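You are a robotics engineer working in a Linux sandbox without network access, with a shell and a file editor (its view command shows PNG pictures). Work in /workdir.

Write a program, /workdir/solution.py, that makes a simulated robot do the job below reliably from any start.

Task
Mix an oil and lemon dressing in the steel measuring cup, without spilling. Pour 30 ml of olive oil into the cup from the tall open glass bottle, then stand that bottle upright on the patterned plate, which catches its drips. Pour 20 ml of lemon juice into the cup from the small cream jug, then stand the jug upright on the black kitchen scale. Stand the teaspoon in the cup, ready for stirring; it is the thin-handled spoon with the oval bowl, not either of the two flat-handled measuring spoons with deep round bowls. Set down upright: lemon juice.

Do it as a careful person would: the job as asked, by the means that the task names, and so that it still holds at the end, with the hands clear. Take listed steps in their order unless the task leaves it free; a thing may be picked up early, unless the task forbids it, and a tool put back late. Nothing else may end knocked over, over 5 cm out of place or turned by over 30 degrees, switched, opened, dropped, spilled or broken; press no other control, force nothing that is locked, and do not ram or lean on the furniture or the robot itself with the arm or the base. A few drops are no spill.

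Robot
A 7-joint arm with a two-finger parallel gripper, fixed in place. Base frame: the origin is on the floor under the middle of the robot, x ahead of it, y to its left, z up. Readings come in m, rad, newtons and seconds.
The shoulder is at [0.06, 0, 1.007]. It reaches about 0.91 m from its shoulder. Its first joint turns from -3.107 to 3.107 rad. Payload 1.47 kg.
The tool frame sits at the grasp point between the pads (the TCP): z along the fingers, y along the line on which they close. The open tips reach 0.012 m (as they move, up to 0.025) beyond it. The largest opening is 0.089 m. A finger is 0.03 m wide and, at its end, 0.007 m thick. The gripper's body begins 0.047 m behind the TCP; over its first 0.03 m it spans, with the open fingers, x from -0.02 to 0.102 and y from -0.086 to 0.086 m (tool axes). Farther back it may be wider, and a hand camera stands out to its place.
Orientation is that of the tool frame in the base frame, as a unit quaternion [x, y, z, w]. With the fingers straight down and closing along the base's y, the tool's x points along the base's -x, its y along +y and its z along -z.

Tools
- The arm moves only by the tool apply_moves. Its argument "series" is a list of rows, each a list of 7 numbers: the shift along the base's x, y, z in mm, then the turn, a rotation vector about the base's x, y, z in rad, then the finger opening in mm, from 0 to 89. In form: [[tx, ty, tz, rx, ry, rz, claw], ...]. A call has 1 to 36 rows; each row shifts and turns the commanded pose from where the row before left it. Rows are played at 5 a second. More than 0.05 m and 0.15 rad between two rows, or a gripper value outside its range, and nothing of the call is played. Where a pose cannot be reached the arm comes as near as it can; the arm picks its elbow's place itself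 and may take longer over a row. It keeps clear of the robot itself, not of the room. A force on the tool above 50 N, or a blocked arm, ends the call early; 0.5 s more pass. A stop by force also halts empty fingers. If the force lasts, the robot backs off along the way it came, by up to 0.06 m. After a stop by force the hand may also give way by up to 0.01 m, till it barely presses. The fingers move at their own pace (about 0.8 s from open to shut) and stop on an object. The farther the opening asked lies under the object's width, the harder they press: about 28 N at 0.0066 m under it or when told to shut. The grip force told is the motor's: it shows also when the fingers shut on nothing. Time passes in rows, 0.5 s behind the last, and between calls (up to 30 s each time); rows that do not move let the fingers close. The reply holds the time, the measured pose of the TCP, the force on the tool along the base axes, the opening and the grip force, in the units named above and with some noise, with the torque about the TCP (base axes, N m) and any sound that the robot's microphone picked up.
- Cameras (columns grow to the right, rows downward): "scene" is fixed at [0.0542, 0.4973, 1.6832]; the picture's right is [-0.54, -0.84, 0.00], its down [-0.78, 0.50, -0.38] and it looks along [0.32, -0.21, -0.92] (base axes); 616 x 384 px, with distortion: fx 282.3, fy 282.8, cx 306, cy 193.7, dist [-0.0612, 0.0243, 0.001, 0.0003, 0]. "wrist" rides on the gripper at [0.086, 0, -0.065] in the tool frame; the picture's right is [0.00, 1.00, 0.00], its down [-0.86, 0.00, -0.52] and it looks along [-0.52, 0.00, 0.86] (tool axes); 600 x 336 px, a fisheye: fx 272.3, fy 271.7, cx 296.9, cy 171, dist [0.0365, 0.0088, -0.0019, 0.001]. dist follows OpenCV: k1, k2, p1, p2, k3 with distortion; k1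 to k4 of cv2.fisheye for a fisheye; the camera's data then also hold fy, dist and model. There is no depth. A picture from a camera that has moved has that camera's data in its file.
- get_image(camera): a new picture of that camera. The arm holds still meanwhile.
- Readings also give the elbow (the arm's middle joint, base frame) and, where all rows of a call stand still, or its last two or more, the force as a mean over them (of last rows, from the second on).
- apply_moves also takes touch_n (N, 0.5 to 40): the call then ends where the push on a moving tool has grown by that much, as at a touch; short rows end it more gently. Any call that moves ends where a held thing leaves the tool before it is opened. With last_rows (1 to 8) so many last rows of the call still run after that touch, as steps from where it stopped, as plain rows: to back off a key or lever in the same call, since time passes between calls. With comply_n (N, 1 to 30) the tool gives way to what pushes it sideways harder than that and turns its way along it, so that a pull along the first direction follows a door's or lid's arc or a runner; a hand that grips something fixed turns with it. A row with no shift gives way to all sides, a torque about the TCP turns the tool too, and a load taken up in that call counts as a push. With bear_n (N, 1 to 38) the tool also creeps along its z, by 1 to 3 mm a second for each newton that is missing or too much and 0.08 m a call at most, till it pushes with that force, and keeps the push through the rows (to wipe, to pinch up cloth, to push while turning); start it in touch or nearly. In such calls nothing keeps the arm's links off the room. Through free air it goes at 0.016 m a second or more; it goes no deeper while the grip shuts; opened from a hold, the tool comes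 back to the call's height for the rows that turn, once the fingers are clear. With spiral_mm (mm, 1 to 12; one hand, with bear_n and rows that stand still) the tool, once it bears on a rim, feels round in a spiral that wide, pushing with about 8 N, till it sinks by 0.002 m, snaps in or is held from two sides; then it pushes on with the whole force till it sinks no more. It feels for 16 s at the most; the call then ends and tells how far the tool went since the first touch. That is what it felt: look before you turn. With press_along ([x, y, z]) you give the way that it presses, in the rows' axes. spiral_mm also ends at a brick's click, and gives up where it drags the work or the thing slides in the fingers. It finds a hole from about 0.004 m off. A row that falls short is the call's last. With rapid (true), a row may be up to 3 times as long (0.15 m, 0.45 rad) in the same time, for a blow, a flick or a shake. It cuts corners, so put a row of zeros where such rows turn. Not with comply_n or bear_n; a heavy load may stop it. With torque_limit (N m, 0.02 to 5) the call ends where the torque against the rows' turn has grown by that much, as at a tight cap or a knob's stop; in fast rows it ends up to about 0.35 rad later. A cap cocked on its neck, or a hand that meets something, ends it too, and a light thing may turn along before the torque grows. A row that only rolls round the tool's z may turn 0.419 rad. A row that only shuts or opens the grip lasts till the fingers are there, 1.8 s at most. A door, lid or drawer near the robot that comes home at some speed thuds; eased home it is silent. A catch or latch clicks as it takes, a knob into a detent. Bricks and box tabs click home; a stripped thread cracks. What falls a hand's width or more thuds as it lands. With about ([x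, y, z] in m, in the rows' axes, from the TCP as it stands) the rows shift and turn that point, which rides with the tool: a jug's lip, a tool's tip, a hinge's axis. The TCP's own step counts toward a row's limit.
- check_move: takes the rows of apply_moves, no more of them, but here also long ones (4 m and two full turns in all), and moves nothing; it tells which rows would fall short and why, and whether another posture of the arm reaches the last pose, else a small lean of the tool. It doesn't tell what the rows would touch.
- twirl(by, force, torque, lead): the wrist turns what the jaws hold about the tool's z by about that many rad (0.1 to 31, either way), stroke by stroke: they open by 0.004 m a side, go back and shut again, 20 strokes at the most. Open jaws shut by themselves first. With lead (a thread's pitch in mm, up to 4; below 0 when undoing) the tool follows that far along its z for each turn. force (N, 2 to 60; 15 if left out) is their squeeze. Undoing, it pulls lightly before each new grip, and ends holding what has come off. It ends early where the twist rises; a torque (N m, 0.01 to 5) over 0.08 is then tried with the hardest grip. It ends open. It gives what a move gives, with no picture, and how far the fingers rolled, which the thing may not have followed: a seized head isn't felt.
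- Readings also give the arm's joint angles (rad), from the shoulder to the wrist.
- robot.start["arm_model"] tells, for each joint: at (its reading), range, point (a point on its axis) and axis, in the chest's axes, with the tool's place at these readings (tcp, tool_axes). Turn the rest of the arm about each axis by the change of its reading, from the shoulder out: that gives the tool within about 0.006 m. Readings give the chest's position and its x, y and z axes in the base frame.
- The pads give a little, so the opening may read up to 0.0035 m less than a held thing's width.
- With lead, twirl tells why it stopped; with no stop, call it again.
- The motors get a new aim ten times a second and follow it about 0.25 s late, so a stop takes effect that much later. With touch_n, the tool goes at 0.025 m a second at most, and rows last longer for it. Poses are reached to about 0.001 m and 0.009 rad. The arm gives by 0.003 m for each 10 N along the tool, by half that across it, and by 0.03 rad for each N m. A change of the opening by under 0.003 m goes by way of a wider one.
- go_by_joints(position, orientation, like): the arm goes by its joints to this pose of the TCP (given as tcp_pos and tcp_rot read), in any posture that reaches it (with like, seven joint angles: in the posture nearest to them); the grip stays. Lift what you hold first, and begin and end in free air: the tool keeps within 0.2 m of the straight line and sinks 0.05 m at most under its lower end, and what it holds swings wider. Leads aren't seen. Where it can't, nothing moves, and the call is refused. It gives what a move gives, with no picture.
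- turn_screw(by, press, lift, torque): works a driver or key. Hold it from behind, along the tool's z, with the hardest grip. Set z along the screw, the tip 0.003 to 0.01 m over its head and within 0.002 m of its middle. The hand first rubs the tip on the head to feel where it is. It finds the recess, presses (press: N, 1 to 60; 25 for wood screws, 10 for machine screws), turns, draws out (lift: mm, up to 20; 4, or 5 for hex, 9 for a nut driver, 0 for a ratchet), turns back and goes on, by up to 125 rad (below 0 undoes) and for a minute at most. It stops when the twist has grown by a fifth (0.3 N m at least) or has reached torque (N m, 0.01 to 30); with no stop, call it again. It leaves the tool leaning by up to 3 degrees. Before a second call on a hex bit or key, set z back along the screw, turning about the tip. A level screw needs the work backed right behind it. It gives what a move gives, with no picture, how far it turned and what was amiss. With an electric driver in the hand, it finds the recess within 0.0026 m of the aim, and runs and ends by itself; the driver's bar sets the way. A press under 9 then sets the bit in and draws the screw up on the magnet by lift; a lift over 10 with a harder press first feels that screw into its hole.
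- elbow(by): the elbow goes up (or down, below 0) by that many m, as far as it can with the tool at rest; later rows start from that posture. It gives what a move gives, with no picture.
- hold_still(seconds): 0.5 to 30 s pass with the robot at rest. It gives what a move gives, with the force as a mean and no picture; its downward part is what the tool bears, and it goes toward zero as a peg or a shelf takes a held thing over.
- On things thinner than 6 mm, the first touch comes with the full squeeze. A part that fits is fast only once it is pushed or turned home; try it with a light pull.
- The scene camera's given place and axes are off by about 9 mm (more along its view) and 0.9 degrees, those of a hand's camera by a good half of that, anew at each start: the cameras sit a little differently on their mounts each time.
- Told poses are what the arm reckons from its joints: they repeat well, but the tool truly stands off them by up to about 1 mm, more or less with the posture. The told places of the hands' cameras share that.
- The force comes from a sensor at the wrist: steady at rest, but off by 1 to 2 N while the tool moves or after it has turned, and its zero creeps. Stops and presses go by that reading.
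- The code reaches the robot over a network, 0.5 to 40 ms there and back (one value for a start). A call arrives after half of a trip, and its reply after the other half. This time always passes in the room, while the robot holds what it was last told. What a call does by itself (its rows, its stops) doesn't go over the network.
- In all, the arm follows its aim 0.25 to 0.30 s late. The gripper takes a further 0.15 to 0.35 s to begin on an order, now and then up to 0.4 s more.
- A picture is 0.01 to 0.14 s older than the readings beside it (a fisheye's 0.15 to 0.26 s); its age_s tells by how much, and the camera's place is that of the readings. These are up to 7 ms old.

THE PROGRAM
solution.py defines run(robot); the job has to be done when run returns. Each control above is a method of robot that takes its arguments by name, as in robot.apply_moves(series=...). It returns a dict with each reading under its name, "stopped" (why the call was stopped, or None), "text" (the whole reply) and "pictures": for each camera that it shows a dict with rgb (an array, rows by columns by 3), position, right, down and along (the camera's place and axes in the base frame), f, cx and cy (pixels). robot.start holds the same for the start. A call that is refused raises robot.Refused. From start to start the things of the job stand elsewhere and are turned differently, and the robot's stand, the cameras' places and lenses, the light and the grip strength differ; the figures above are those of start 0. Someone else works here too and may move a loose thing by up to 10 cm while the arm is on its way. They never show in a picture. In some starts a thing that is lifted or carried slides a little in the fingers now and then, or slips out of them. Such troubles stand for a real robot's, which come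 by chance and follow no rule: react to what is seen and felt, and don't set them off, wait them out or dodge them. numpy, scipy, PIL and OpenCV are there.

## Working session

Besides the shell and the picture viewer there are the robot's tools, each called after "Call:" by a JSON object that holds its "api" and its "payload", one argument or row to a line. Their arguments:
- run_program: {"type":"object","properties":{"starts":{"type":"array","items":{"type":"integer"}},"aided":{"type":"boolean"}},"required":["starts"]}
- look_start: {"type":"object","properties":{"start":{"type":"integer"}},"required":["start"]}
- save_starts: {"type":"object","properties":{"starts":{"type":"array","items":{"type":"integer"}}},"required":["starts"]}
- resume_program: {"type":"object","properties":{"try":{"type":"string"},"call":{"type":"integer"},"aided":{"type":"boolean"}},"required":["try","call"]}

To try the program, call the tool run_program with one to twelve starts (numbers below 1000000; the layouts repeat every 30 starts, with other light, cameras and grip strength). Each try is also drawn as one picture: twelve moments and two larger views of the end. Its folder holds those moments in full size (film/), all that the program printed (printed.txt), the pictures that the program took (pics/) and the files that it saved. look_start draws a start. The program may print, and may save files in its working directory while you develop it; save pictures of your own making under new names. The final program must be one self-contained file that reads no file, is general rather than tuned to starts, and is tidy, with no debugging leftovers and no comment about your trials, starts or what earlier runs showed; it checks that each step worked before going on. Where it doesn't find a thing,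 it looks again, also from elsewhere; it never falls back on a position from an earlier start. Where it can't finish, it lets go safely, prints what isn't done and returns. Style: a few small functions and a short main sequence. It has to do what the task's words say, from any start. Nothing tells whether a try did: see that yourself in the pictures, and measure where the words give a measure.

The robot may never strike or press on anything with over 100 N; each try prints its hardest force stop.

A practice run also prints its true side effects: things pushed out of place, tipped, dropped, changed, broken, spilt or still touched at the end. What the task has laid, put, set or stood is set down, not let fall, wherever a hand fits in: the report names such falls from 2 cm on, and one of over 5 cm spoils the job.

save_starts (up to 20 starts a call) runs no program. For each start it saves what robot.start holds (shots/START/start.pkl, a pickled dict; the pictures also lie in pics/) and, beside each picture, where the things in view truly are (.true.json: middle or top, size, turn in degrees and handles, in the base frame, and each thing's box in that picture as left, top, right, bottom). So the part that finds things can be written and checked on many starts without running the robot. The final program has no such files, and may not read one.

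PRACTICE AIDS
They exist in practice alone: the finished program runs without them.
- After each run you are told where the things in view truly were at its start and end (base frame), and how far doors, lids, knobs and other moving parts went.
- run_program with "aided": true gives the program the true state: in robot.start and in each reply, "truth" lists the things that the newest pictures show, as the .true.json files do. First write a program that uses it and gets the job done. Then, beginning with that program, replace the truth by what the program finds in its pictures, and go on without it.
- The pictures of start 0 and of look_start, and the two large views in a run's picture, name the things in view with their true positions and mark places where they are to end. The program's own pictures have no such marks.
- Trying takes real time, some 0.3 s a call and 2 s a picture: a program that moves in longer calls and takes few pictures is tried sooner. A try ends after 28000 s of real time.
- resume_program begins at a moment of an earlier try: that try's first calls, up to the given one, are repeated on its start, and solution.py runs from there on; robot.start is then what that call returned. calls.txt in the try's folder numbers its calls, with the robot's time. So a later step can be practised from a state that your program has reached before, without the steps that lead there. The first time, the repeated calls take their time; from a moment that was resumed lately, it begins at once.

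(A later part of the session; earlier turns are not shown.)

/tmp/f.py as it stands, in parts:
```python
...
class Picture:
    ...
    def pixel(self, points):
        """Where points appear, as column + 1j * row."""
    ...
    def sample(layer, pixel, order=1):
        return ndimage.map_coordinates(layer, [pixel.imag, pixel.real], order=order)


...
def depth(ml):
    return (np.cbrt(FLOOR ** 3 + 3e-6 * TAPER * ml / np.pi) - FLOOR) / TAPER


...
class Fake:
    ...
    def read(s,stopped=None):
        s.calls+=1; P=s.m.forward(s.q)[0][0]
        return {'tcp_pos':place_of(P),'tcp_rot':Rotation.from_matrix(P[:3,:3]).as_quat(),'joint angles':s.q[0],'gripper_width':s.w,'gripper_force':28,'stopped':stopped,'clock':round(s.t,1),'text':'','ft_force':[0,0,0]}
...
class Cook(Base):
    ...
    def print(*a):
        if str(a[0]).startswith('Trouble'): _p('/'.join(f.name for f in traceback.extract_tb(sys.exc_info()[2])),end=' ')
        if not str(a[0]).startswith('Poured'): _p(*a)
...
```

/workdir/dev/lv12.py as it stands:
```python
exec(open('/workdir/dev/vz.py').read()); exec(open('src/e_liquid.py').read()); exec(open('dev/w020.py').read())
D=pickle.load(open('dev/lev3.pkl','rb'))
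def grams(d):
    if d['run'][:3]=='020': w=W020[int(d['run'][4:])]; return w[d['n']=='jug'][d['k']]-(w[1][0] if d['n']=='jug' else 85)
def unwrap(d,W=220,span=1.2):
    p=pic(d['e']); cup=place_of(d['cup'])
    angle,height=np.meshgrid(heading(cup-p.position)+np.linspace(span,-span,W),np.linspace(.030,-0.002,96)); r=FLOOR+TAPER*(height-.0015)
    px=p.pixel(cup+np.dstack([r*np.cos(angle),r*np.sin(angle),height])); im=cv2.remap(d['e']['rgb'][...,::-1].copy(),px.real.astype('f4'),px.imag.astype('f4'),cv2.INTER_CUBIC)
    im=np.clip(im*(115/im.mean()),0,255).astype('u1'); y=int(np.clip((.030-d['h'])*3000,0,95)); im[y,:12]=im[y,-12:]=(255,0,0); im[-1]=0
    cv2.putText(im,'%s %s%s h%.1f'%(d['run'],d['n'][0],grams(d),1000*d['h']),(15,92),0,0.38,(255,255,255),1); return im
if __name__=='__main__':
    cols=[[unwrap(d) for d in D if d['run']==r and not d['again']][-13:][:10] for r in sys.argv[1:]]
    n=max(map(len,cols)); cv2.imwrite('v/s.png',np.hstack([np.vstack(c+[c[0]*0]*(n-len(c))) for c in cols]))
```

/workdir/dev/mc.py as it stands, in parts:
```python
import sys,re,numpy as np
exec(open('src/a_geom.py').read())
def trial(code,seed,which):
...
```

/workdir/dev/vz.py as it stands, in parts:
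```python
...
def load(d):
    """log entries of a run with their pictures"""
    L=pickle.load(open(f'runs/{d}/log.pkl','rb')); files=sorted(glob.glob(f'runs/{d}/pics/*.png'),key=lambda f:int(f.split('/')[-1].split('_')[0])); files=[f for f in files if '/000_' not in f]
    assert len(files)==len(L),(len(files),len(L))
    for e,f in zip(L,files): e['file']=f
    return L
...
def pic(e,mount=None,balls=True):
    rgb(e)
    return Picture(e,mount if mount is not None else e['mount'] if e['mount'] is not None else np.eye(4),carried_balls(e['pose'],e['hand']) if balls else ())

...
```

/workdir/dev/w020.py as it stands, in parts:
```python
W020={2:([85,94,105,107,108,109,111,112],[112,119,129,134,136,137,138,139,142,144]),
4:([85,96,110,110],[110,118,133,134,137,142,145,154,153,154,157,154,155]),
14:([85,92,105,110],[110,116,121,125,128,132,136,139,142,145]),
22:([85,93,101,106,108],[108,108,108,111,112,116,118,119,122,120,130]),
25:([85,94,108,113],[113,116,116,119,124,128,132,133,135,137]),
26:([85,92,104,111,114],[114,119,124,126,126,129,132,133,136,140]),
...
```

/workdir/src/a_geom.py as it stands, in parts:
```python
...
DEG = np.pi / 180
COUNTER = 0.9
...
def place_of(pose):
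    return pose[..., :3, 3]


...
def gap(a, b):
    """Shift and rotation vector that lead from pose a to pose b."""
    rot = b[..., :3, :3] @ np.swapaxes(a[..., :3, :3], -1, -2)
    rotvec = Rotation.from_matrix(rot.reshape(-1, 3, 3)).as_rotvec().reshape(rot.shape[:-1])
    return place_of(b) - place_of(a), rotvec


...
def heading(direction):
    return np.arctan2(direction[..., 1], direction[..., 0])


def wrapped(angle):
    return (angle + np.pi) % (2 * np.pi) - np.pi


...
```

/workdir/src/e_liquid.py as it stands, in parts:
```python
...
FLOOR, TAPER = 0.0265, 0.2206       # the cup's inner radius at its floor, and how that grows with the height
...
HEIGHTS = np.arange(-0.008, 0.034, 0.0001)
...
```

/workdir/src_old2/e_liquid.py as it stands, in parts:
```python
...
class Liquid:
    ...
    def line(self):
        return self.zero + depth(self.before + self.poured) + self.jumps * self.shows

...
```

View /workdir/v/s.png

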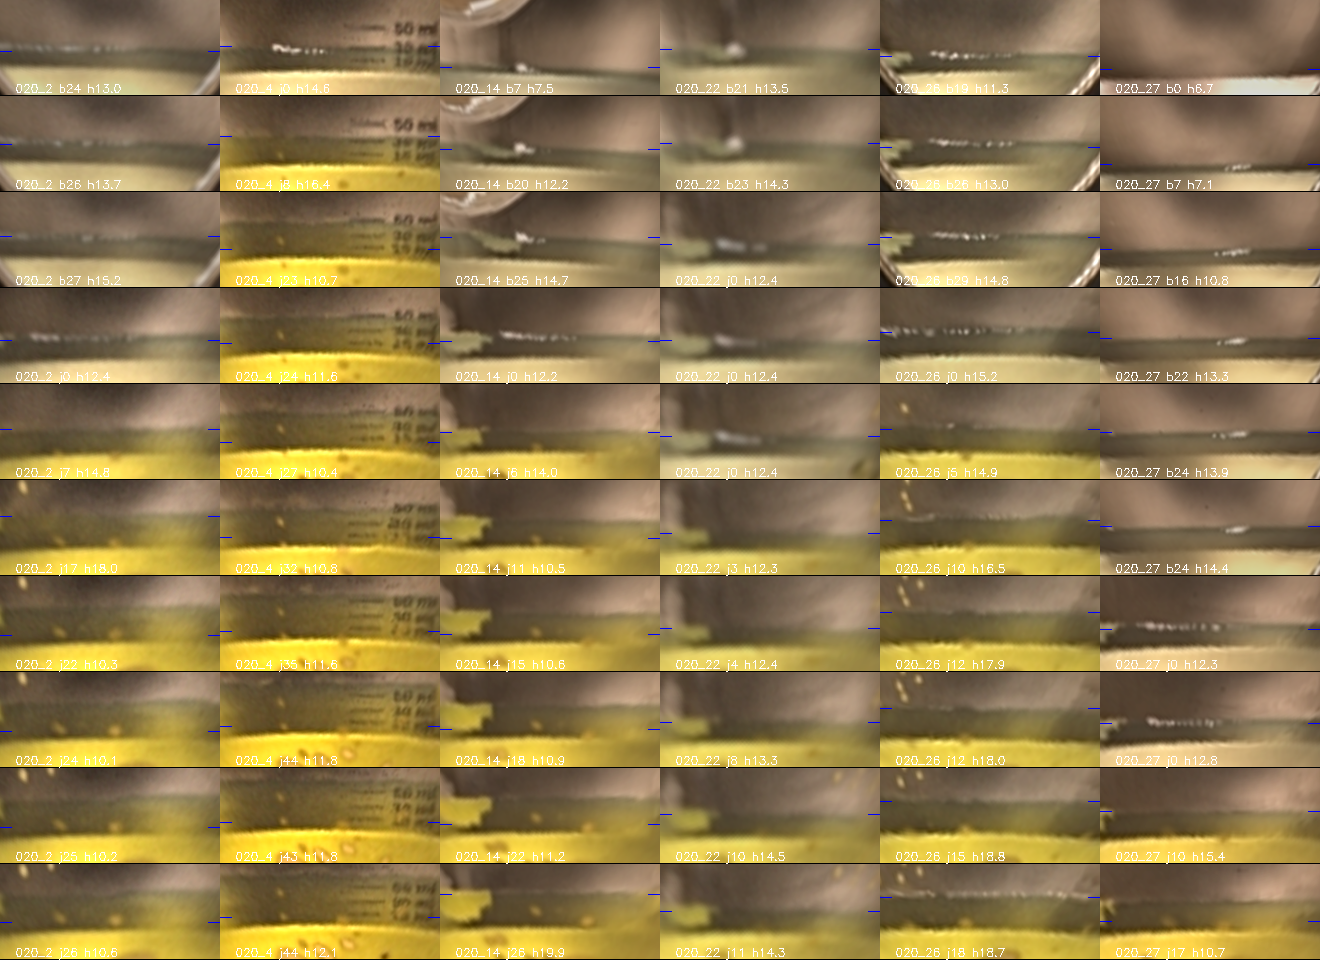

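```bash
cd /workdir && cat > dev/lv13.py <<'E'
# unwrapped walls of all level pictures -> dev/walls.pkl
exec(open('/workdir/dev/lv12.py').read().split("if __name__")[0])
OIL={'015_%d'%k:v/.915 for k,v in {1:29,2:31,3:34,4:30,5:32,7:29,9:38,10:31,13:27,15:30,22:30,27:30}.items()}
JU={'015_%d'%k:v/1.03 for k,v in {1:23,2:21,4:20,5:19,10:20,13:26,15:24,27:21}.items()}
JU.update({'016_%d'%k:(310-v)/1.03 for k,v in {0:288,6:286,9:286,11:289,12:291,14:286,16:284,17:282,22:288}.items()})
JU.update({'019_%d'%k:v for k,v in {3:24.3,7:23.3,8:23.3,9:19.4,18:19.4,19:21.4,20:20.4,21:24.3,23:22.3,24:20.4,25:23.3,26:26.2}.items()})
for d in pickle.load(open('dev/lev2.pkl','rb')):
    if d['run']=='015': D.append(dict(run='015_%s'%d['S'],i=d['e']['i'],k=d['k'],n=d['n'],e=dict(d['e'],pour=d['pour']),cup=d['fit']['xyz'][0],m=d['fit']['xyz'][1],again=False,h=d['h']['xyz']/1000))
out=[]
for j,d in enumerate(D):
    p=pic(d['e']); cup=place_of(d['cup']); e=d['e']
    angle,height=np.meshgrid(heading(cup-p.position)+np.linspace(-1.5,1.5,101),HEIGHTS); r=FLOOR+TAPER*(height-.0015)
    px=p.pixel(cup+np.dstack([r*np.cos(angle),r*np.sin(angle),height])); wall=np.dstack([p.sample(p.colour[...,k],px) for k in range(3)]).astype('f2')
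    last=not any(x['run']==d['run'] and x['n']==d['n'] for x in D[j+1:]); first=not any(x['run']==d['run'] and x['n']==d['n'] for x in D[:j]); oil=juice=None
    if d['run'][:3]=='020': w=W020[int(d['run'][4:])]; oil,juice=(grams(d)/.915,0) if d['n']=='bottle' else ((w[1][0]-85)/.915,grams(d)/1.03)
    else:
        if d['n']=='jug' or last: oil=OIL.get(d['run'])
        if d['n']=='bottle' and first: oil=0
        juice=0 if d['n']=='bottle' or first else JU.get(d['run']) if last else None
    ray=cup+.02*Z-p.position
    out.append(dict(run=d['run'],i=d['i'],n=d['n'],again=d['again'],first=first,last=last,oil=oil,juice=juice,wall=wall,pour=e.get('pour'),h=d['h'],m=d['m'],dist=norm(ray),el=np.arcsin(-ray[2]/norm(ray))/DEG,dz=cup[2]-COUNTER-.018*(d['run'][:3]=='020'),
        w=e.get('read',{}).get('gripper_width'),rot=gap(e['first_grip'],e['grip'])[1]/DEG,slid=e['grip'][2,3]-e['first_grip'][2,3],yaw=wrapped(heading(cup-p.position)-heading(d['cup'][:3,0]))))
    e.pop('rgb')
pickle.dump(out,open('dev/walls.pkl','wb')); print(len(out))
E
python3 dev/lv13.py; cat > dev/lv14.py <<'E'
import pickle,numpy as np,cv2,sys
from scipy import ndimage
exec(open('src/a_geom.py').read()); exec(open('src/e_liquid.py').read())
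W=pickle.load(open('dev/walls.pkl','rb')); SER={}
for d in W: SER.setdefault(d['run'],{}).setdefault(d['n'],[]).append(d)
def plot(series,name='v/s.png',cols=4):
    tiles=[]
    for ds in series:
        im=np.full((300,330,3),255,'u1')
        for x in range(0,35,5): cv2.line(im,(x*9+10,0),(x*9+10,300),(225,225,225),1)
        for j,d in enumerate(ds):
            w=np.median(d['wall'][:,20:81].astype('f4'),1); c=cv2.applyColorMap(np.uint8([[255*j/max(1,len(ds)-1)]]),cv2.COLORMAP_JET)[0,0].tolist(); k=HEIGHTS>0
            for y in (130-150*(w@(-1,2,-1)),295-90*(w.mean(1)-3.9)): cv2.polylines(im,[np.c_[HEIGHTS*9000+10,y][k].astype('i4')],False,c,1,cv2.LINE_AA)
        cv2.putText(im,ds[0]['run']+ds[0]['n'],(200,12),0,.45,0,1); im[:,0]=im[0]=0; tiles.append(im)
    while len(tiles)%cols: tiles.append(tiles[0]*0)
    cv2.imwrite(name,np.vstack([np.hstack(tiles[i:i+cols]) for i in range(0,len(tiles),cols)]))
if __name__=='__main__': plot([[d for d in SER[a[:-1]][dict(b='bottle',j='jug')[a[-1]]] if not d['again']][:9] for a in sys.argv[1:]])
E
python3 dev/lv14.py 020_2j 020_14j 020_25j 020_26j 019_26j 019_3j 019_7j 019_21j 020_2b 020_22b 019_26b 019_21b
```

```text
538
```

View /workdir/v/s.png

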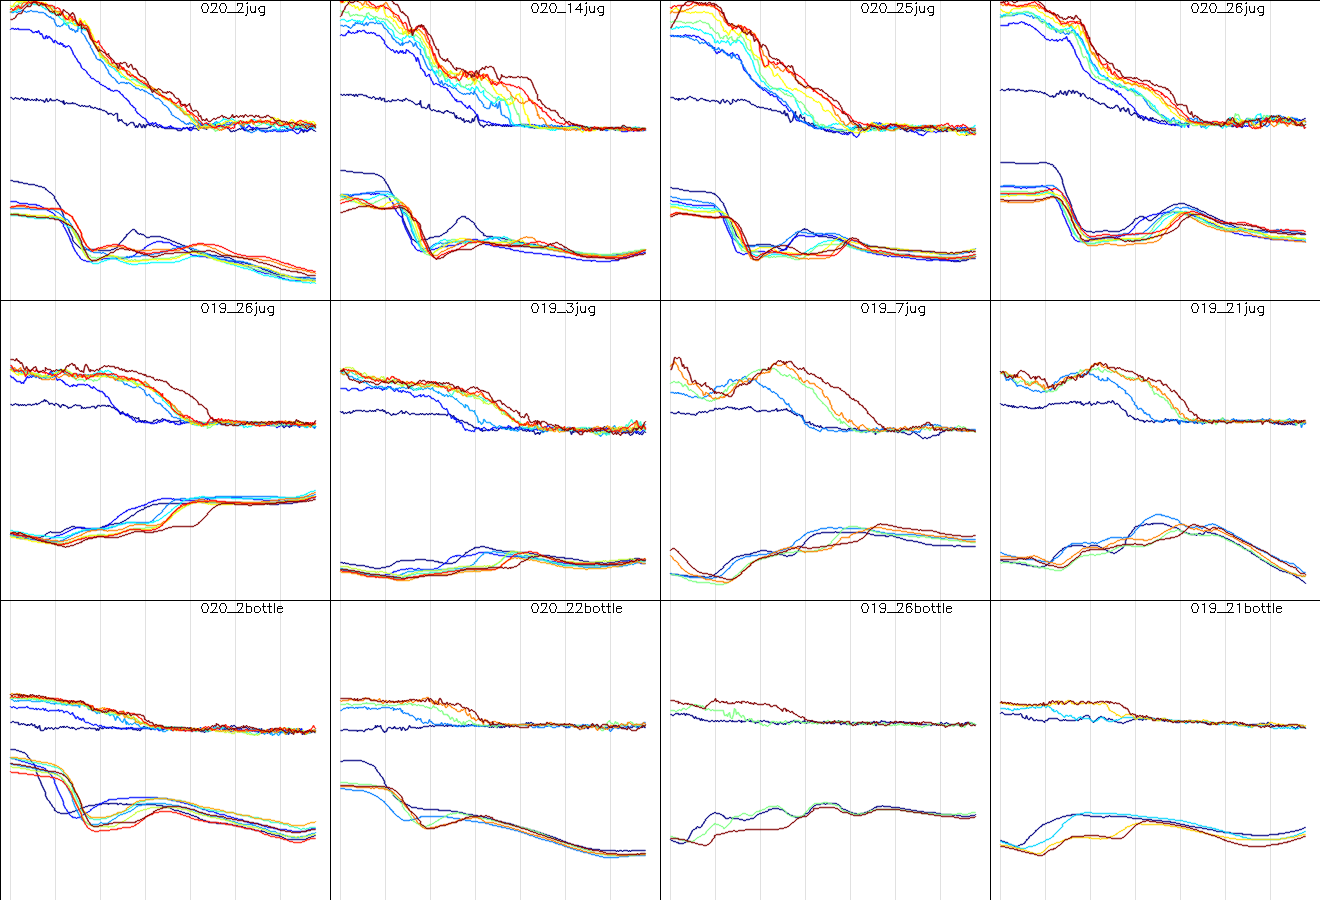

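```bash
cd /workdir && cat > dev/lv15.py <<'E'
__name__='x'; exec(open('/workdir/dev/lv14.py').read())
def old(wall,a=20):
    wall=wall[:,a:101-a]
    green = ndimage.gaussian_filter1d(wall @ (-1, 2, -1), 10, axis=0)
    fading = np.pad(np.median(green[:-40] - green[40:], 1), 20)
    brightening = np.median(ndimage.gaussian_filter1d(wall.mean(2), 4, axis=0, order=1), 1)
    line = max(30, (np.maximum(brightening, 0) * np.maximum(fading, 0) ** 2).argmax()) - 10
    line += brightening[line:line + 21].argmax()
    return HEIGHTS[line]
def cross(wall,t=.07,a=20,vec=(-1,2,-1),mean=False):
    g=wall[:,a:101-a]@vec; g=g-np.median(g[-60:],0)
    g=ndimage.gaussian_filter1d(g,4,axis=0); g=np.median(g,1) if not mean else np.clip(g,-.05,2*t+.05).mean(1)
    return np.cumsum(np.clip(g-t,-t,t)).argmax()
def gated(wall,t=.07,a=20,lo=12,hi=12,s=4):
    k=max(cross(wall,t,a),lo); b=np.median(ndimage.gaussian_filter1d(wall[:,a:101-a].mean(2),s,axis=0,order=1),1)
    return HEIGHTS[k-lo+b[k-lo:k+hi+1].argmax()]
def rsd(x): x=np.array(x); return '%+.2f±%.2f/%.2f'%(np.median(x),1.48*np.median(abs(x-np.median(x))),np.std(x))
def report(name,f):
    for d in W: d['r']=1000*f(d['wall'].astype('f4'))
    dp=lambda v:1000*depth(v); o,pair,fin,w20,j20,o20,ag,wo=[],[],[],[],[],[],[],[]
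    for r,s in SER.items():
        b,j=s.get('bottle',[]),s.get('jug',[])
        if r[:3]=='020':
            x=[d['r']-dp(d['oil']) for d in b if d['oil']>15]; o20.append(np.mean(x)); wo+=list(x-np.mean(x))
            x=[d['r']-dp(d['oil']+d['juice']) for d in j if 1<d['juice']<28]; w20+=list(x-np.median(x)); j20.append(np.median(x)-j[0]['r']+dp(j[0]['oil']))
            ag+=[e['r']-d['r'] for d,e in zip(j,j[1:]) if e['again'] and d['juice']>1]
        else:
            if b and b[-1]['oil']: o.append(b[-1]['r']-dp(b[-1]['oil']))
            if b and j: pair.append(j[0]['r']-b[-1]['r'])
            if j and j[-1]['juice']: fin.append(j[-1]['r']-j[0]['r']-dp(30+j[-1]['juice'])+dp(30))
    print(name.ljust(14),'oil',rsd(o),'pair',rsd(pair),'fin',rsd(fin),'| oil',rsd(o20),'in %.2f'%np.std(wo),'jump',rsd(j20),'in',rsd(w20)[6:],'again',rsd(ag))
if len(sys.argv)>1: exec(sys.argv[1])
E
python3 dev/lv15.py "
report('old',old); report('old wide',lambda w:old(w,10))
for t in (.04,.06,.08,.1): report('cross %.2f'%t,lambda w:HEIGHTS[cross(w,t)])
for t in (.05,.07): report('cross wide %.2f'%t,lambda w:HEIGHTS[cross(w,t,10)]); report('mean %.2f'%t,lambda w:HEIGHTS[cross(w,t,mean=True)]);  report('G-R %.2f'%t,lambda w:HEIGHTS[cross(w,t*.6,vec=(-1,1,0))])
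for t in (.05,.07): report('gated %.2f'%t,lambda w:gated(w,t)); report('gated2 %.2f'%t,lambda w:gated(w,t,20,8,20)); report('gated w %.2f'%t,lambda w:gated(w,t,10)); report('avg %.2f'%t,lambda w:(gated(w,t)+HEIGHTS[cross(w,t)])/2)
"
```

```text
old            oil +2.27±0.19/0.21 pair -0.30±0.30/0.43 fin -1.02±0.35/0.37 | oil +3.06±1.13/0.68 in 0.21 jump -3.78±3.71/4.03 in 0.86/3.78 again +0.00±0.30/2.31
old wide       oil +2.27±0.15/0.22 pair -0.30±0.44/0.46 fin -0.98±0.35/0.32 | oil +2.91±0.82/0.70 in 0.18 jump -1.35±0.29/3.51 in 0.75/3.63 again +0.05±0.37/3.91
cross 0.04     oil +3.42±0.44/0.41 pair -0.30±0.44/0.55 fin -0.63±0.27/0.29 | oil +4.66±0.32/0.51 in 0.18 jump -1.54±0.59/0.57 in 0.34/0.49 again +0.00±0.30/0.26
cross 0.06     oil +2.75±0.37/0.35 pair -0.10±0.44/0.55 fin -0.58±0.34/0.31 | oil +3.88±0.42/0.53 in 0.20 jump -1.40±0.42/0.57 in 0.34/0.47 again +0.00±0.30/0.25
cross 0.08     oil +2.07±0.45/0.37 pair +0.00±0.59/0.60 fin -0.48±0.26/0.36 | oil +3.21±0.56/0.53 in 0.20 jump -1.02±0.48/0.64 in 0.32/0.48 again +0.00±0.30/0.25
cross 0.10     oil +1.37±0.44/0.53 pair +0.10±1.04/1.36 fin -0.37±0.44/0.49 | oil +2.69±0.44/0.56 in 0.22 jump -0.70±0.58/0.74 in 0.30/0.49 again +0.00±0.30/0.25
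cross wide 0.05 oil +2.83±0.23/0.32 pair -0.20±0.44/0.51 fin -0.53±0.27/0.29 | oil +4.04±0.48/0.40 in 0.23 jump -1.73±0.52/0.66 in 0.30/0.46 again -0.10±0.15/0.22
mean 0.05      oil +3.07±0.30/0.36 pair -0.20±0.44/0.50 fin -0.71±0.28/0.31 | oil +4.24±0.54/0.59 in 0.18 jump -1.10±0.38/0.47 in 0.34/0.46 again -0.10±0.30/0.27
G-R 0.05       oil -21.33±0.59/1.06 pair +0.00±0.00/3.92 fin -7.84±0.94/0.73 | oil +3.65±0.43/2.96 in 3.99 jump -28.86±1.45/8.61 in 1.58/6.72 again +0.00±0.00/4.66
cross wide 0.07 oil +2.22±0.37/0.32 pair -0.10±0.44/0.53 fin -0.51±0.26/0.30 | oil +3.44±0.66/0.40 in 0.23 jump -1.54±0.39/0.71 in 0.29/0.47 again -0.10±0.15/0.22
mean 0.07      oil +2.35±0.42/0.34 pair +0.00±0.44/0.53 fin -0.61±0.24/0.31 | oil +3.46±0.47/0.57 in 0.18 jump -0.85±0.18/0.50 in 0.31/0.46 again +0.00±0.30/0.25
G-R 0.07       oil -21.33±0.59/1.06 pair +0.00±0.00/0.10 fin -7.84±0.94/0.74 | oil -6.75±13.80/9.23 in 4.07 jump -22.20±10.80/9.96 in 1.81/2.16 again +0.00±0.00/0.00
gated 0.05     oil +2.27±0.25/0.23 pair -0.30±0.30/0.44 fin -0.98±0.29/0.33 | oil +3.11±0.66/0.57 in 0.16 jump -1.84±0.56/0.39 in 0.45/0.50 again +0.05±0.22/0.30
gated2 0.05    oil +2.27±0.16/0.27 pair -0.30±0.44/0.48 fin -0.78±0.26/0.30 | oil +3.40±0.44/0.52 in 0.19 jump -1.98±0.71/1.07 in 0.31/0.49 again +0.00±0.30/0.32
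gated w 0.05   oil +2.27±0.08/0.22 pair -0.30±0.44/0.46 fin -0.98±0.34/0.28 | oil +2.99±0.61/0.62 in 0.23 jump -2.06±0.31/0.38 in 0.34/0.48 again +0.00±0.15/0.27
avg 0.05       oil +2.60±0.20/0.29 pair -0.30±0.37/0.46 fin -0.82±0.19/0.26 | oil +3.68±0.54/0.54 in 0.16 jump -1.62±0.22/0.27 in 0.35/0.47 again +0.00±0.30/0.26
gated 0.07     oil +2.27±0.19/0.21 pair -0.30±0.30/0.39 fin -1.02±0.35/0.37 | oil +3.06±1.13/0.68 in 0.21 jump -1.06±0.46/0.87 in 0.52/0.55 again +0.10±0.30/0.35
gated2 0.07    oil +2.27±0.19/0.21 pair -0.30±0.30/0.43 fin -1.01±0.29/0.33 | oil +3.06±0.88/0.60 in 0.21 jump -1.29±0.54/0.81 in 0.49/0.51 again +0.05±0.22/0.31
gated w 0.07   oil +2.27±0.15/0.22 pair -0.30±0.44/0.46 fin -0.98±0.35/0.32 | oil +2.91±0.82/0.70 in 0.18 jump -1.39±0.30/0.80 in 0.57/0.53 again +0.10±0.30/0.34
avg 0.07       oil +2.30±0.22/0.25 pair -0.20±0.37/0.42 fin -0.75±0.23/0.28 | oil +3.31±0.84/0.59 in 0.18 jump -1.22±0.38/0.68 in 0.40/0.48 again +0.05±0.22/0.27
```

```bash
cd /workdir && python3 dev/lv15.py "
f=lambda w:(gated(w,.05)+HEIGHTS[cross(w,.05)])/2
report('avg',f); dp=lambda v:1000*depth(v)
X=np.array([(d['juice'],d['r']-dp(d['oil']+d['juice']),d['r']-dp(d['oil']+d['juice'])-s['jug'][0]['r']+dp(d['oil'])) for r,s in SER.items() if r[:3]=='020' for d in s['jug']])
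for a,b in ((-1,.1),(.1,5),(5,9),(9,13),(13,17),(17,21),(21,25),(25,30),(30,50)): k=(X[:,0]>a)&(X[:,0]<=b); print(a,b,k.sum(),rsd(X[k,1]),rsd(X[k,2]))
for r,s in SER.items():
    if r[:3]=='020': print(r,' '.join('%s %.2f dist %.0f el %.0f dz %.1f |'%(n,d['r']-dp(d['oil']),1000*d['dist'],d['el'],1000*d['dz']) for n,d in (('b',s['bottle'][-1]),('j',s['jug'][0]))))
print('counter dist',rsd([1000*s['bottle'][-1]['dist'] for r,s in SER.items() if r[:3]!='020']),rsd([1000*s['jug'][0]['dist'] for r,s in SER.items() if r[:3]!='020' and 'jug' in s]))
ims=[]
for d in sorted([d for d in W if d['n']=='bottle' and d['last'] or d['n']=='jug' and d['first']],key=lambda d:d['yaw']):
    if not .6<d['yaw']<2.5: continue
    im=np.exp(d['wall'][380:130:-1,::-1,::-1].astype('f4'))-12; im=cv2.resize(np.clip(im*120/im.mean(),0,255).astype('u1'),(260,125),interpolation=cv2.INTER_CUBIC)
    for h in (.0145,.021): y=int((.030-h)*5000); im[y,::6]=(255,0,0)
    cv2.putText(im,'%s%s y%.1f h%.1f %s'%(d['run'],d['n'][0],d['yaw'],d['r'],'%.1f'%d['oil'] if d['oil'] else ''),(5,120),0,.42,(255,255,255),1); ims.append(im)
while len(ims)%5: ims.append(im*0)
cv2.imwrite('v/s.png',np.vstack([np.hstack(ims[i:i+5]) for i in range(0,len(ims),5)]))
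"
```

```text
avg            oil +2.60±0.20/0.29 pair -0.30±0.37/0.46 fin -0.82±0.19/0.26 | oil +3.68±0.54/0.54 in 0.16 jump -1.62±0.22/0.27 in 0.35/0.47 again +0.00±0.30/0.26
-1 0.1 14 +2.58±0.50/0.41 +0.00±0.00/0.14
0.1 5 10 +1.04±0.26/0.19 -1.62±0.37/0.33
5 9 10 +1.27±0.74/0.62 -1.41±0.38/0.38
9 13 20 +1.16±0.52/0.52 -1.76±0.63/0.61
13 17 12 +1.31±0.21/0.15 -1.36±0.50/0.44
17 21 20 +1.10±0.80/0.82 -1.71±0.38/0.68
21 25 20 +0.84±0.80/0.57 -1.79±0.42/0.40
25 30 14 +0.54±0.49/0.43 -2.28±0.36/0.25
30 50 38 +0.98±0.60/0.81 -2.15±0.64/0.83
020_2 b 3.54 dist 219 el 51 dz 2.3 | j 2.14 dist 196 el 56 dz 2.2 |
020_4 b 3.91 dist 201 el 57 dz 1.8 | j 3.11 dist 202 el 57 dz 2.6 |
020_14 b 3.61 dist 230 el 58 dz -0.5 | j 3.21 dist 201 el 54 dz 2.6 |
020_22 b 4.49 dist 243 el 57 dz 6.3 | j 2.39 dist 217 el 54 dz 3.5 |
020_25 b 2.78 dist 239 el 54 dz 3.1 | j 2.53 dist 193 el 54 dz 1.5 |
020_26 b 2.87 dist 246 el 49 dz 3.3 | j 3.32 dist 227 el 56 dz 3.2 |
020_27 b 3.83 dist 227 el 52 dz 0.5 | j 2.63 dist 223 el 55 dz 3.1 |
020_34 b 4.24 dist 212 el 57 dz 1.7 | j 3.34 dist 219 el 58 dz 3.6 |
counter dist +206.63±16.59/21.80 +198.42±12.60/14.32
```

View /workdir/v/s.png

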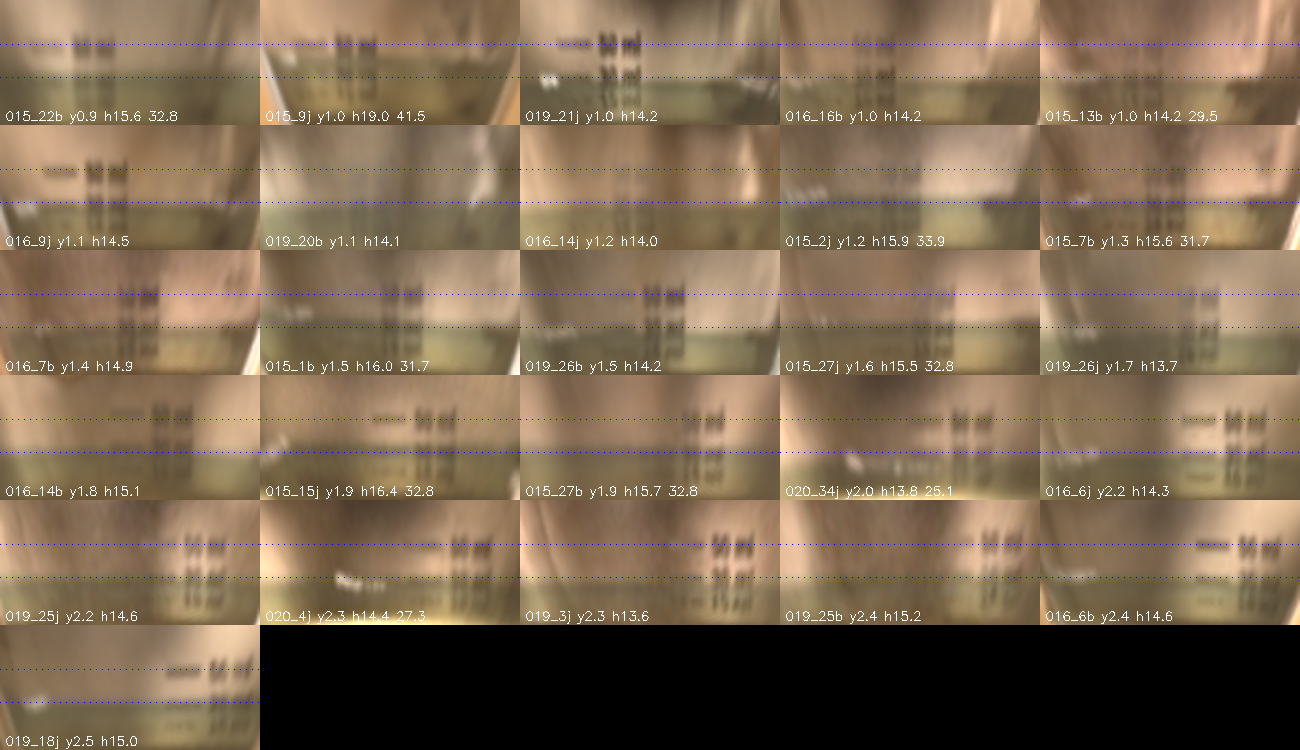

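```bash
cd /workdir && cat > dev/fl2.py <<'E'
import sys; A=sys.argv; sys.argv=A[:1]; exec(open('/workdir/dev/lv15.py').read()); sys.argv=A
from scipy.optimize import least_squares
f=lambda w:(gated(w,.05)+HEIGHTS[cross(w,.05)])/2
for d in W: d['r']=1000*f(d['wall'].astype('f4'))
def vol(h): return np.interp(h,1000*depth(np.arange(0,120,.1)),np.arange(0,120,.1))
J={}
for r,s in SER.items():
    j=[d for d in s.get('jug',[]) if not d['again']]
    if len(j)<2 or r[:3]=='015': continue
    for d in j[1:]: d['v']=d['juice'] if r[:3]=='020' else max(0,vol(d['r']-j[0]['r']+.82+1000*depth(30))-30)
    j[0]['v']=0; J[r]=j
if len(A)==1:
  for r,j in J.items():
    if r[:3]!='020': print(r,' '.join('%.1f/%.1f:%.1f(%.1f)%s'%(*d['pour'],d['v'],d['pour'][0]-d['v']/3.25,'[n%.1f p%.0f]'%(1000*(j[0]['w']-d['w']) ,d['rot'][0]) if abs(d['rot'][1])>1 else '') for d in j[1:] if d['pour']),'TRUE %.1f'%(j[-1]['juice'] or 0))
else: exec(A[1])
E
python3 dev/fl2.py
```

```text
019_3 70.7/0.2:0.0(70.7)[n0.0 p2] 74.0/0.2:9.0(71.2)[n1.4 p3] 76.6/0.2:19.4(70.6)[n1.4 p3] 76.6/0.0:17.9(71.1)[n1.4 p3] 76.9/0.0:17.3(71.6)[n2.3 p3] 77.2/0.0:17.6(71.7)[n2.3 p3] 77.7/0.0:24.6(70.2)[n2.3 p3] TRUE 24.3
019_7 70.4/0.2:2.1(69.8)[n0.0 p-10] 74.7/0.2:12.4(70.8)[n0.0 p-10] 75.9/0.2:17.5(70.5)[n0.0 p-10] 76.9/0.1:23.4(69.7)[n0.0 p-10] TRUE 23.3
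019_8 71.1/0.2:7.0(69.0) 75.1/0.1:14.1(70.7) 76.0/0.1:24.0(68.6) TRUE 23.3
019_9 71.5/0.1:6.7(69.4) 75.0/0.1:16.3(70.0) 74.1/0.0:19.2(68.2) TRUE 19.4
019_18 71.3/0.2:7.7(68.9) 74.7/0.2:18.1(69.2) 74.1/0.0:18.8(68.3) TRUE 19.4
019_19 71.0/0.1:2.2(70.3)[n1.1 p-2] 75.0/0.2:15.0(70.3)[n1.1 p-2] 76.1/0.1:15.7(71.3)[n1.1 p-2] 76.7/0.1:21.8(70.0)[n1.1 p-2] TRUE 21.4
019_20 70.9/0.2:5.8(69.1)[n0.0 p2] 75.0/0.1:17.8(69.5)[n0.0 p2] 74.1/0.0:17.0(68.8)[n0.8 p2] 74.7/0.1:20.9(68.3)[n1.4 p-1] TRUE 20.4
019_21 71.5/0.1:6.3(69.5) 75.2/0.1:17.5(69.8) 75.2/0.1:16.7(70.1) 75.7/0.1:21.5(69.1) TRUE 24.3
019_23 71.6/0.1:8.1(69.1) 74.9/0.2:17.9(69.4) 74.1/0.1:18.9(68.3) 75.0/0.0:21.9(68.2) TRUE 22.3
019_24 71.4/0.1:8.3(68.9) 74.9/0.2:18.1(69.3) 74.1/0.0:21.3(67.6) TRUE 20.4
019_25 71.1/0.2:7.9(68.7) 74.9/0.1:16.2(70.0) 75.5/0.1:19.1(69.6) 75.2/0.0:22.8(68.1) TRUE 23.3
019_26 70.5/0.2:0.0(70.5)[n0.0 p5] 74.8/0.2:13.4(70.7)[n0.0 p5] 76.0/0.1:15.9(71.2)[n0.0 p5] 75.6/0.1:16.2(70.6)[n0.0 p8] 76.0/0.1:15.6(71.2)[n0.5 p14] 77.2/0.1:16.4(72.1)[n0.5 p14] 78.2/0.1:16.2(73.2)[n0.5 p14] 79.2/0.1:26.3(71.1)[n0.7 p14] TRUE 26.2
016_0 70.0/1.4:8.6(67.3)[n0.0 p2] 73.3/1.5:18.2(67.7)[n0.0 p2] 73.2/2.1:21.3(66.7)[n0.0 p2] TRUE 21.4
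016_3 69.3/2.5:3.2(68.4)[n0.0 p-5] 73.1/1.2:13.5(69.0)[n0.0 p-5] 74.7/1.2:20.4(68.4)[n0.0 p-5] TRUE 0.0
016_6 69.7/1.1:2.9(68.8)[n0.3 p19] 73.9/1.2:12.4(70.1)[n0.3 p19] 76.3/1.5:16.6(71.2)[n0.7 p19] 76.5/2.5:22.7(69.5)[n0.7 p20] TRUE 23.3
016_7 70.0/1.5:6.2(68.1)[n0.0 p-0] 72.3/1.8:13.4(68.2)[n1.2 p-3] 74.2/1.2:19.2(68.3)[n1.2 p-3] TRUE 0.0
016_8 70.4/2.5:10.1(67.3) 73.4/1.6:17.3(68.1) 74.1/0.2:17.2(68.8) 74.8/0.9:23.6(67.6) TRUE 0.0
016_9 70.0/1.4:7.0(67.8)[n0.0 p-2] 73.4/1.5:17.9(67.9)[n0.0 p-2] 74.5/1.1:23.7(67.2)[n0.0 p-2] TRUE 23.3
016_11 70.6/1.7:8.7(67.9) 73.7/2.3:20.4(67.4) TRUE 20.4
016_12 70.8/1.2:8.4(68.2) 73.4/1.0:15.7(68.6) 73.3/0.5:18.4(67.7) TRUE 18.4
016_14 70.4/2.1:8.4(67.8) 73.9/1.6:14.7(69.4) 75.5/0.7:22.5(68.6) TRUE 23.3
016_16 70.7/1.4:9.4(67.8) 73.9/1.6:19.2(68.0) 73.9/0.0:19.7(67.8)[n2.3 p-4] 74.4/2.5:20.0(68.2)[n3.2 p-4] 75.5/0.0:20.4(69.2)[n3.2 p-7] 76.4/2.5:20.1(70.2)[n3.5 p-7] 77.3/2.5:21.6(70.7)[n3.5 p-10] 78.6/0.2:25.3(70.9)[n3.5 p-10] TRUE 25.2
016_17 69.8/1.9:5.2(68.2)[n0.0 p-1] 73.1/2.1:16.7(68.0)[n0.0 p-1] 74.0/0.7:26.0(66.0)[n1.7 p-1] TRUE 27.2
016_22 69.8/1.0:8.6(67.2)[n0.0 p2] 72.9/2.0:19.1(67.0)[n0.0 p2] 74.0/0.4:21.5(67.4)[n0.0 p2] TRUE 21.4
```

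```bash
cd /workdir && python3 dev/fl2.py "
im=np.full((760,1300,3),255,'u1'); cols=[(255,0,0),(0,160,0),(0,0,255),(200,160,0),(200,0,200),(0,160,220),(0,0,0),(130,130,130)]
P=lambda v,h:(int(20+(v-22)*17),int(740-(h-10)*42))
for h in range(10,28): cv2.line(im,P(22,h),P(76,h),(230,230,230)); cv2.putText(im,str(h),(0,P(22,h)[1]),0,.4,0)
for v in range(25,76,5): cv2.line(im,P(v,10),P(v,28),(230,230,230)); cv2.putText(im,str(v),P(v,9.7),0,.4,0)
cv2.polylines(im,[np.array([P(v,1000*depth(v)+1.5) for v in range(25,76)])],False,(150,150,150))
for c,(r,s) in zip(cols,[x for x in SER.items() if x[0][:3]=='020']):
    pts=[P(d['oil']+d['juice'],d['r']) for d in s['jug']]; cv2.polylines(im,[np.array(pts[1:])],False,c,1,cv2.LINE_AA)
    for p in pts: cv2.circle(im,p,3,c,-1)
    cv2.putText(im,r,(60,20+16*cols.index(c)),0,.5,c)
for r,s in SER.items():
    j=s.get('jug')
    if r[:3]!='020' and j:
        for d in j[1:]:
            cv2.circle(im,(int(1000+uniform(0,130)+150*(r[:3]=='019')),P(0,d['r'])[1]),3,(0,0,255) if d['last'] else (0,0,0),-1)
        if j[-1]['juice']: cv2.circle(im,P(vol(j[0]['r']-2.3)+j[-1]['juice'],j[-1]['r']),5,(0,0,255),1)
cv2.imwrite('v/s.png',im)
"
```

```text
(no output)
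```

View /workdir/v/s.png

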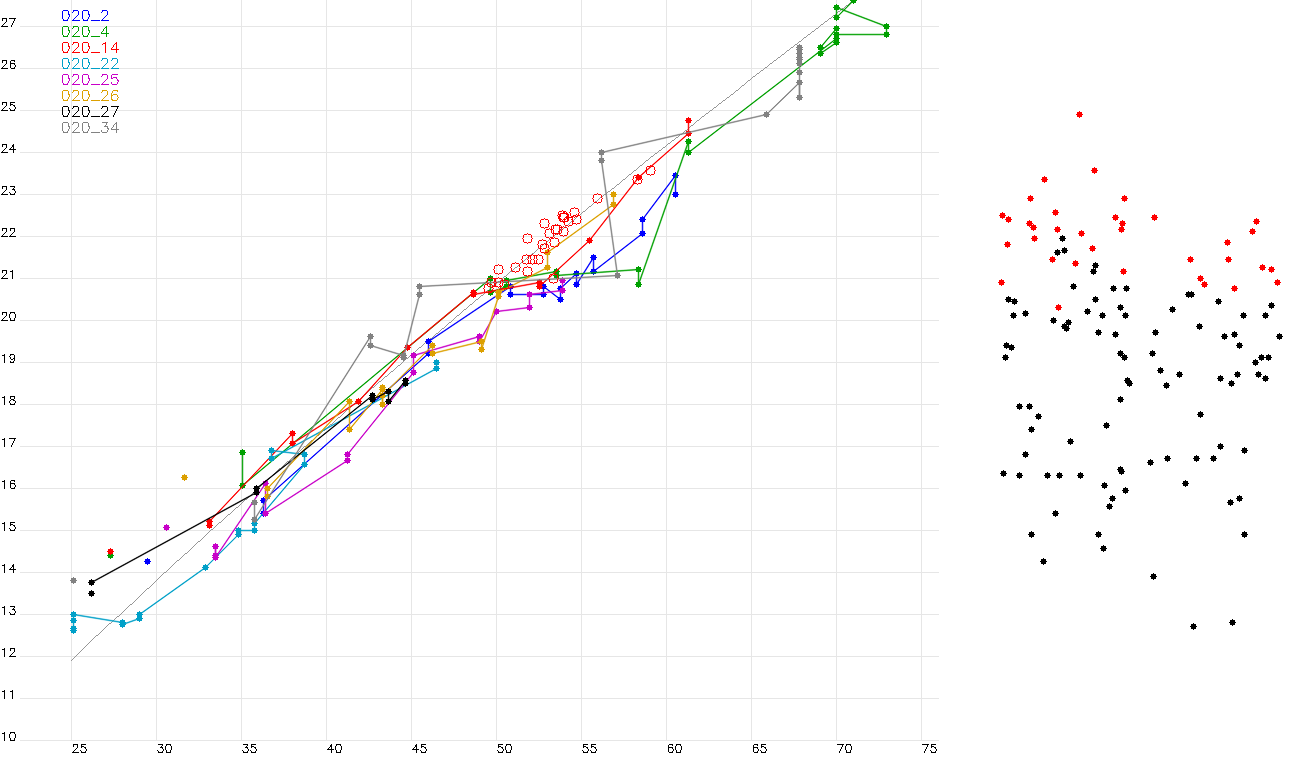

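```bash
cd /workdir
python3 dev/fl2.py "
rows=[]
for k,(r,j) in enumerate(x for x in J.items() if x[0][:3]=='020'):
    v=np.maximum.accumulate([d['v'] for d in j])
    for a,d in enumerate(j):
        if a and v[a]<36: rows.append((k,*d['pour'],v[a-1],v[a],abs(d['rot'][0]),max(0,72.9-1000*d['w'])))
R=np.array(rows); idx=R[:,0].astype(int); deg,sec,v0,v1,piv,nar=R[:,1:].T
base=np.array([68,3.3,.5,.45,0,0])
for free in ([0,1,2],[0,1,2,3],[0,1,2,4],[0,1,2,5],[0,1,2,4,5]):
    def res(x,full=False):
        p=base.copy(); p[free]=x[:len(free)]; o=p[0]+x[len(free):][idx]+p[4]*piv+p[5]*nar; g=np.maximum(0,(deg-o)*p[1]-v0)*(1-np.exp(-(sec+p[3])/p[2])); r=g-(v1-v0)
        return (p,r) if full else np.r_[r/1.2,x[len(free):]/.8]
    s=least_squares(res,np.r_[base[free],np.zeros(8)],loss='soft_l1'); p,r=res(s.x,True); print(p.round(3),'cost %.1f rms %.2f'%(s.cost,r.std()),s.x[len(free):].round(1))
for k in range(8): print(k,r[idx==k].round(1))
print('oil')
rows=[]
for k,(r,s) in enumerate(x for x in SER.items() if x[0][:3]=='020'):
    j=s['bottle']
    for a,d in enumerate(j):
        if a: rows.append((k,*d['pour'],j[a-1]['oil'],d['oil']))
R=np.array(rows); idx=R[:,0].astype(int); deg,sec,v0,v1=R[:,1:].T; base=np.array([83.85,25,3.5,.45])
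for free in ([0],[0,2],[0,1,2,3]):
    def res(x,full=False):
        p=base.copy(); p[free]=x[:len(free)]; o=p[0]+x[len(free):][idx]; g=np.maximum(0,(deg-o)*p[1]-v0)*(1-np.exp(-(sec+p[3])/p[2])); r=g-(v1-v0)
        return (p,r) if full else np.r_[r/.8,x[len(free):]/.2]
    s=least_squares(res,np.r_[base[free],np.zeros(8)],loss='soft_l1'); p,r=res(s.x,True); print(p.round(3),'cost %.1f rms %.2f'%(s.cost,r.std()),s.x[len(free):].round(2))
"
```

```text
[66.338  2.808  0.986  0.45   0.     0.   ] cost 39.9 rms 1.72 [-1.2 -1.2 -1.7  3.1  1.2  0.6  0.7 -0.4]
[66.805  2.849  3.316  2.483  0.     0.   ] cost 37.6 rms 1.58 [-1.7 -1.1 -1.3  2.4  1.6  0.9  0.2 -0.2]
[66.819  3.353  0.767  0.45   0.938  0.   ] cost 52.9 rms 2.09 [-0.2 -0.  -0.3  0.9  0.  -0.6 -0.1  0.5]
[65.643  3.017  0.931  0.45   0.     0.886] cost 30.2 rms 1.62 [ 0.1 -0.  -0.4  0.8 -0.3 -0.6  0.2  0.4]
[66.71   3.334  0.761  0.45   0.713  0.282] cost 52.7 rms 2.08 [-0.1  0.1 -0.3  0.5 -0.  -0.6 -0.1  0.6]
0 [ 1.4  0.8 -0.4 -0.9 -0.4 -0.3  0.3 -0.6  0.4]
1 [ 0.9 -3.9  0.4 -0.4 -0.9  2.9]
2 [ 0.1 -0.4 -0.4  0.3  0.1 -0.9 -0.2  0.3  0.5]
3 [ 0.   0.3 -0.  -1.  -3.9 -1.9 -1.  -2.9  0.  -7.8]
4 [-2.9  0.  -2.9 -4.9 -3.9 -3.9 -1.  -1.9 -1.9]
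5 [-0.5 -1.5  0.8  0.  -2.9 -2.9 -1.  -2.9 -3.9]
6 [ 4.1  0.2 -2.  -1.  -1. ]
7 [-3.4  0.3  0.6  1.9 -3.7  5.1]
oil
[83.862 25.     3.5    0.45 ] cost 8.4 rms 0.64 [ 0.05 -0.12  0.12 -0.   -0.07 -0.09  0.1   0.02]
[83.839 25.     3.62   0.45 ] cost 8.4 rms 0.64 [ 0.05 -0.12  0.12  0.   -0.07 -0.1   0.1   0.02]
[83.936 31.821  4.345  0.303] cost 4.8 rms 0.44 [ 0.06 -0.15  0.13 -0.   -0.06 -0.06  0.11 -0.01]
```

```bash
cd /workdir && python3 dev/fl2.py "
S=[j for r,j in J.items() if r[:3]=='020']
def sim(j,p,o):
    v=0; out=[]
    for d in j[1:]:
        deg,sec=d['pour']; nar=max(0,72.9-1000*d['w']); ex=(deg-p[0]-o-p[4]*abs(d['rot'][0])/10-p[5]*nar)*p[1]-v
        v+=np.logaddexp(0,ex/.5)*.5*(1-np.exp(-(sec+p[3])/p[2]))
        if d['v']<36: out.append(v-d['v'])
    return np.array(out)
base=np.array([67.5,3.3,.5,.45,0,0])
for free in ([0,1,2],[0,1,2,4],[0,1,2,5],[0,1,2,4,5],[0,1,2,3,4,5]):
    def res(x,full=False):
        p=base.copy(); p[free]=x[:len(free)]; r=[sim(j,p,o) for j,o in zip(S,x[len(free):])]
        return (p,r) if full else np.r_[np.concatenate(r)/1.2,x[len(free):]/.8]
    s=least_squares(res,np.r_[base[free],np.zeros(8)],loss='soft_l1'); p,r=res(s.x,True); print(p.round(3),'cost %.1f rms %.2f'%(s.cost,np.concatenate(r).std()),s.x[len(free):].round(1))
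    if free==[0,1,2,4,5]:
        P=p
        for x in r: print('   ',x.round(1))
print('open-loop prediction minus final truth (ml), counter runs')
for r,j in J.items():
    if r[:3]!='020' and j[-1]['juice']:
        j=[j[0]]+[d for d in j[1:] if d['pour']]; print(r,'%.1f'%(sim(j,P,0)[-1]+j[-1]['v']-j[-1]['juice']),'n%.1f p%.0f'%(72.9-1000*j[-1]['w'],j[-1]['rot'][0]),end=' | ')
"
```

```text
[65.844  2.756  1.091  0.45   0.     0.   ] cost 45.0 rms 1.71 [-1.  -2.2 -1.8  3.5  1.6  1.   1.  -1. ]
[67.226  3.323  0.79   0.45   1.015  0.   ] cost 33.6 rms 1.61 [-0.7 -0.9 -0.9  1.5  0.3  0.3  0.6 -0.1]
[64.897  2.994  1.108  0.45   0.     0.977] cost 31.2 rms 1.66 [ 0.6 -0.5 -0.3  1.2 -0.3 -0.6 -0.   0.3]
[66.016  3.224  0.94   0.45   0.541  0.622] cost 29.6 rms 1.62 [ 0.2 -0.4 -0.3  1.  -0.3 -0.4  0.1  0.4]
    [ 1.1  0.5  0.1 -0.6 -0.3 -0.2  0.4 -0.5  0.1]
    [ 1.3 -3.4 -0.6 -0.1 -0.4  3. ]
    [ 0.  -0.3 -0.3  0.3  0.3 -0.6 -0.4  0.1  0.5]
    [ 0.   0.8 -0.2  0.5 -0.8  0.2 -0.5 -0.1  4.8 -0.6]
    [-0.3  1.7  1.3 -0.5 -1.1 -1.6 -0.2  0.2  0.7]
    [ 0.3 -1.  -1.2  0.6  0.2  0.2  1.2  0.  -1.2]
    [ 5.8  3.6 -0.5 -0.4 -1.2]
    [-3.2 -1.2  0.3  2.9 -2.1  5.4]
[66.507  3.23   2.841  2.123  0.558  0.524] cost 27.5 rms 1.57 [-0.4 -0.2 -0.1  0.6  0.  -0.1 -0.2  0.7]
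open-loop prediction minus final truth (ml), counter runs
019_3 5.8 n2.5 p3 | 019_7 -1.4 n3.0 p-10 | 019_8 0.5 n-0.4 p0 | 019_9 1.4 n-0.2 p0 | 019_18 1.4 n0.2 p0 | 019_19 4.8 n1.3 p-2 | 019_20 -1.3 n3.0 p-1 | 019_21 1.4 n0.4 p0 | 019_23 1.8 n-0.3 p0 | 019_24 0.9 n-0.4 p0 | 019_25 2.4 n-0.4 p0 | 019_26 3.0 n3.6 p14 | 016_0 -3.5 n2.5 p2 | 016_6 -0.7 n3.8 p20 | 016_9 0.1 n1.3 p-2 | 016_11 3.6 n0.1 p0 | 016_12 2.7 n2.9 p0 | 016_14 4.3 n0.5 p0 | 016_16 4.8 n3.3 p-10 | 016_17 -8.1 n3.3 p-1 | 016_22 -2.8 n2.5 p2 | 
```

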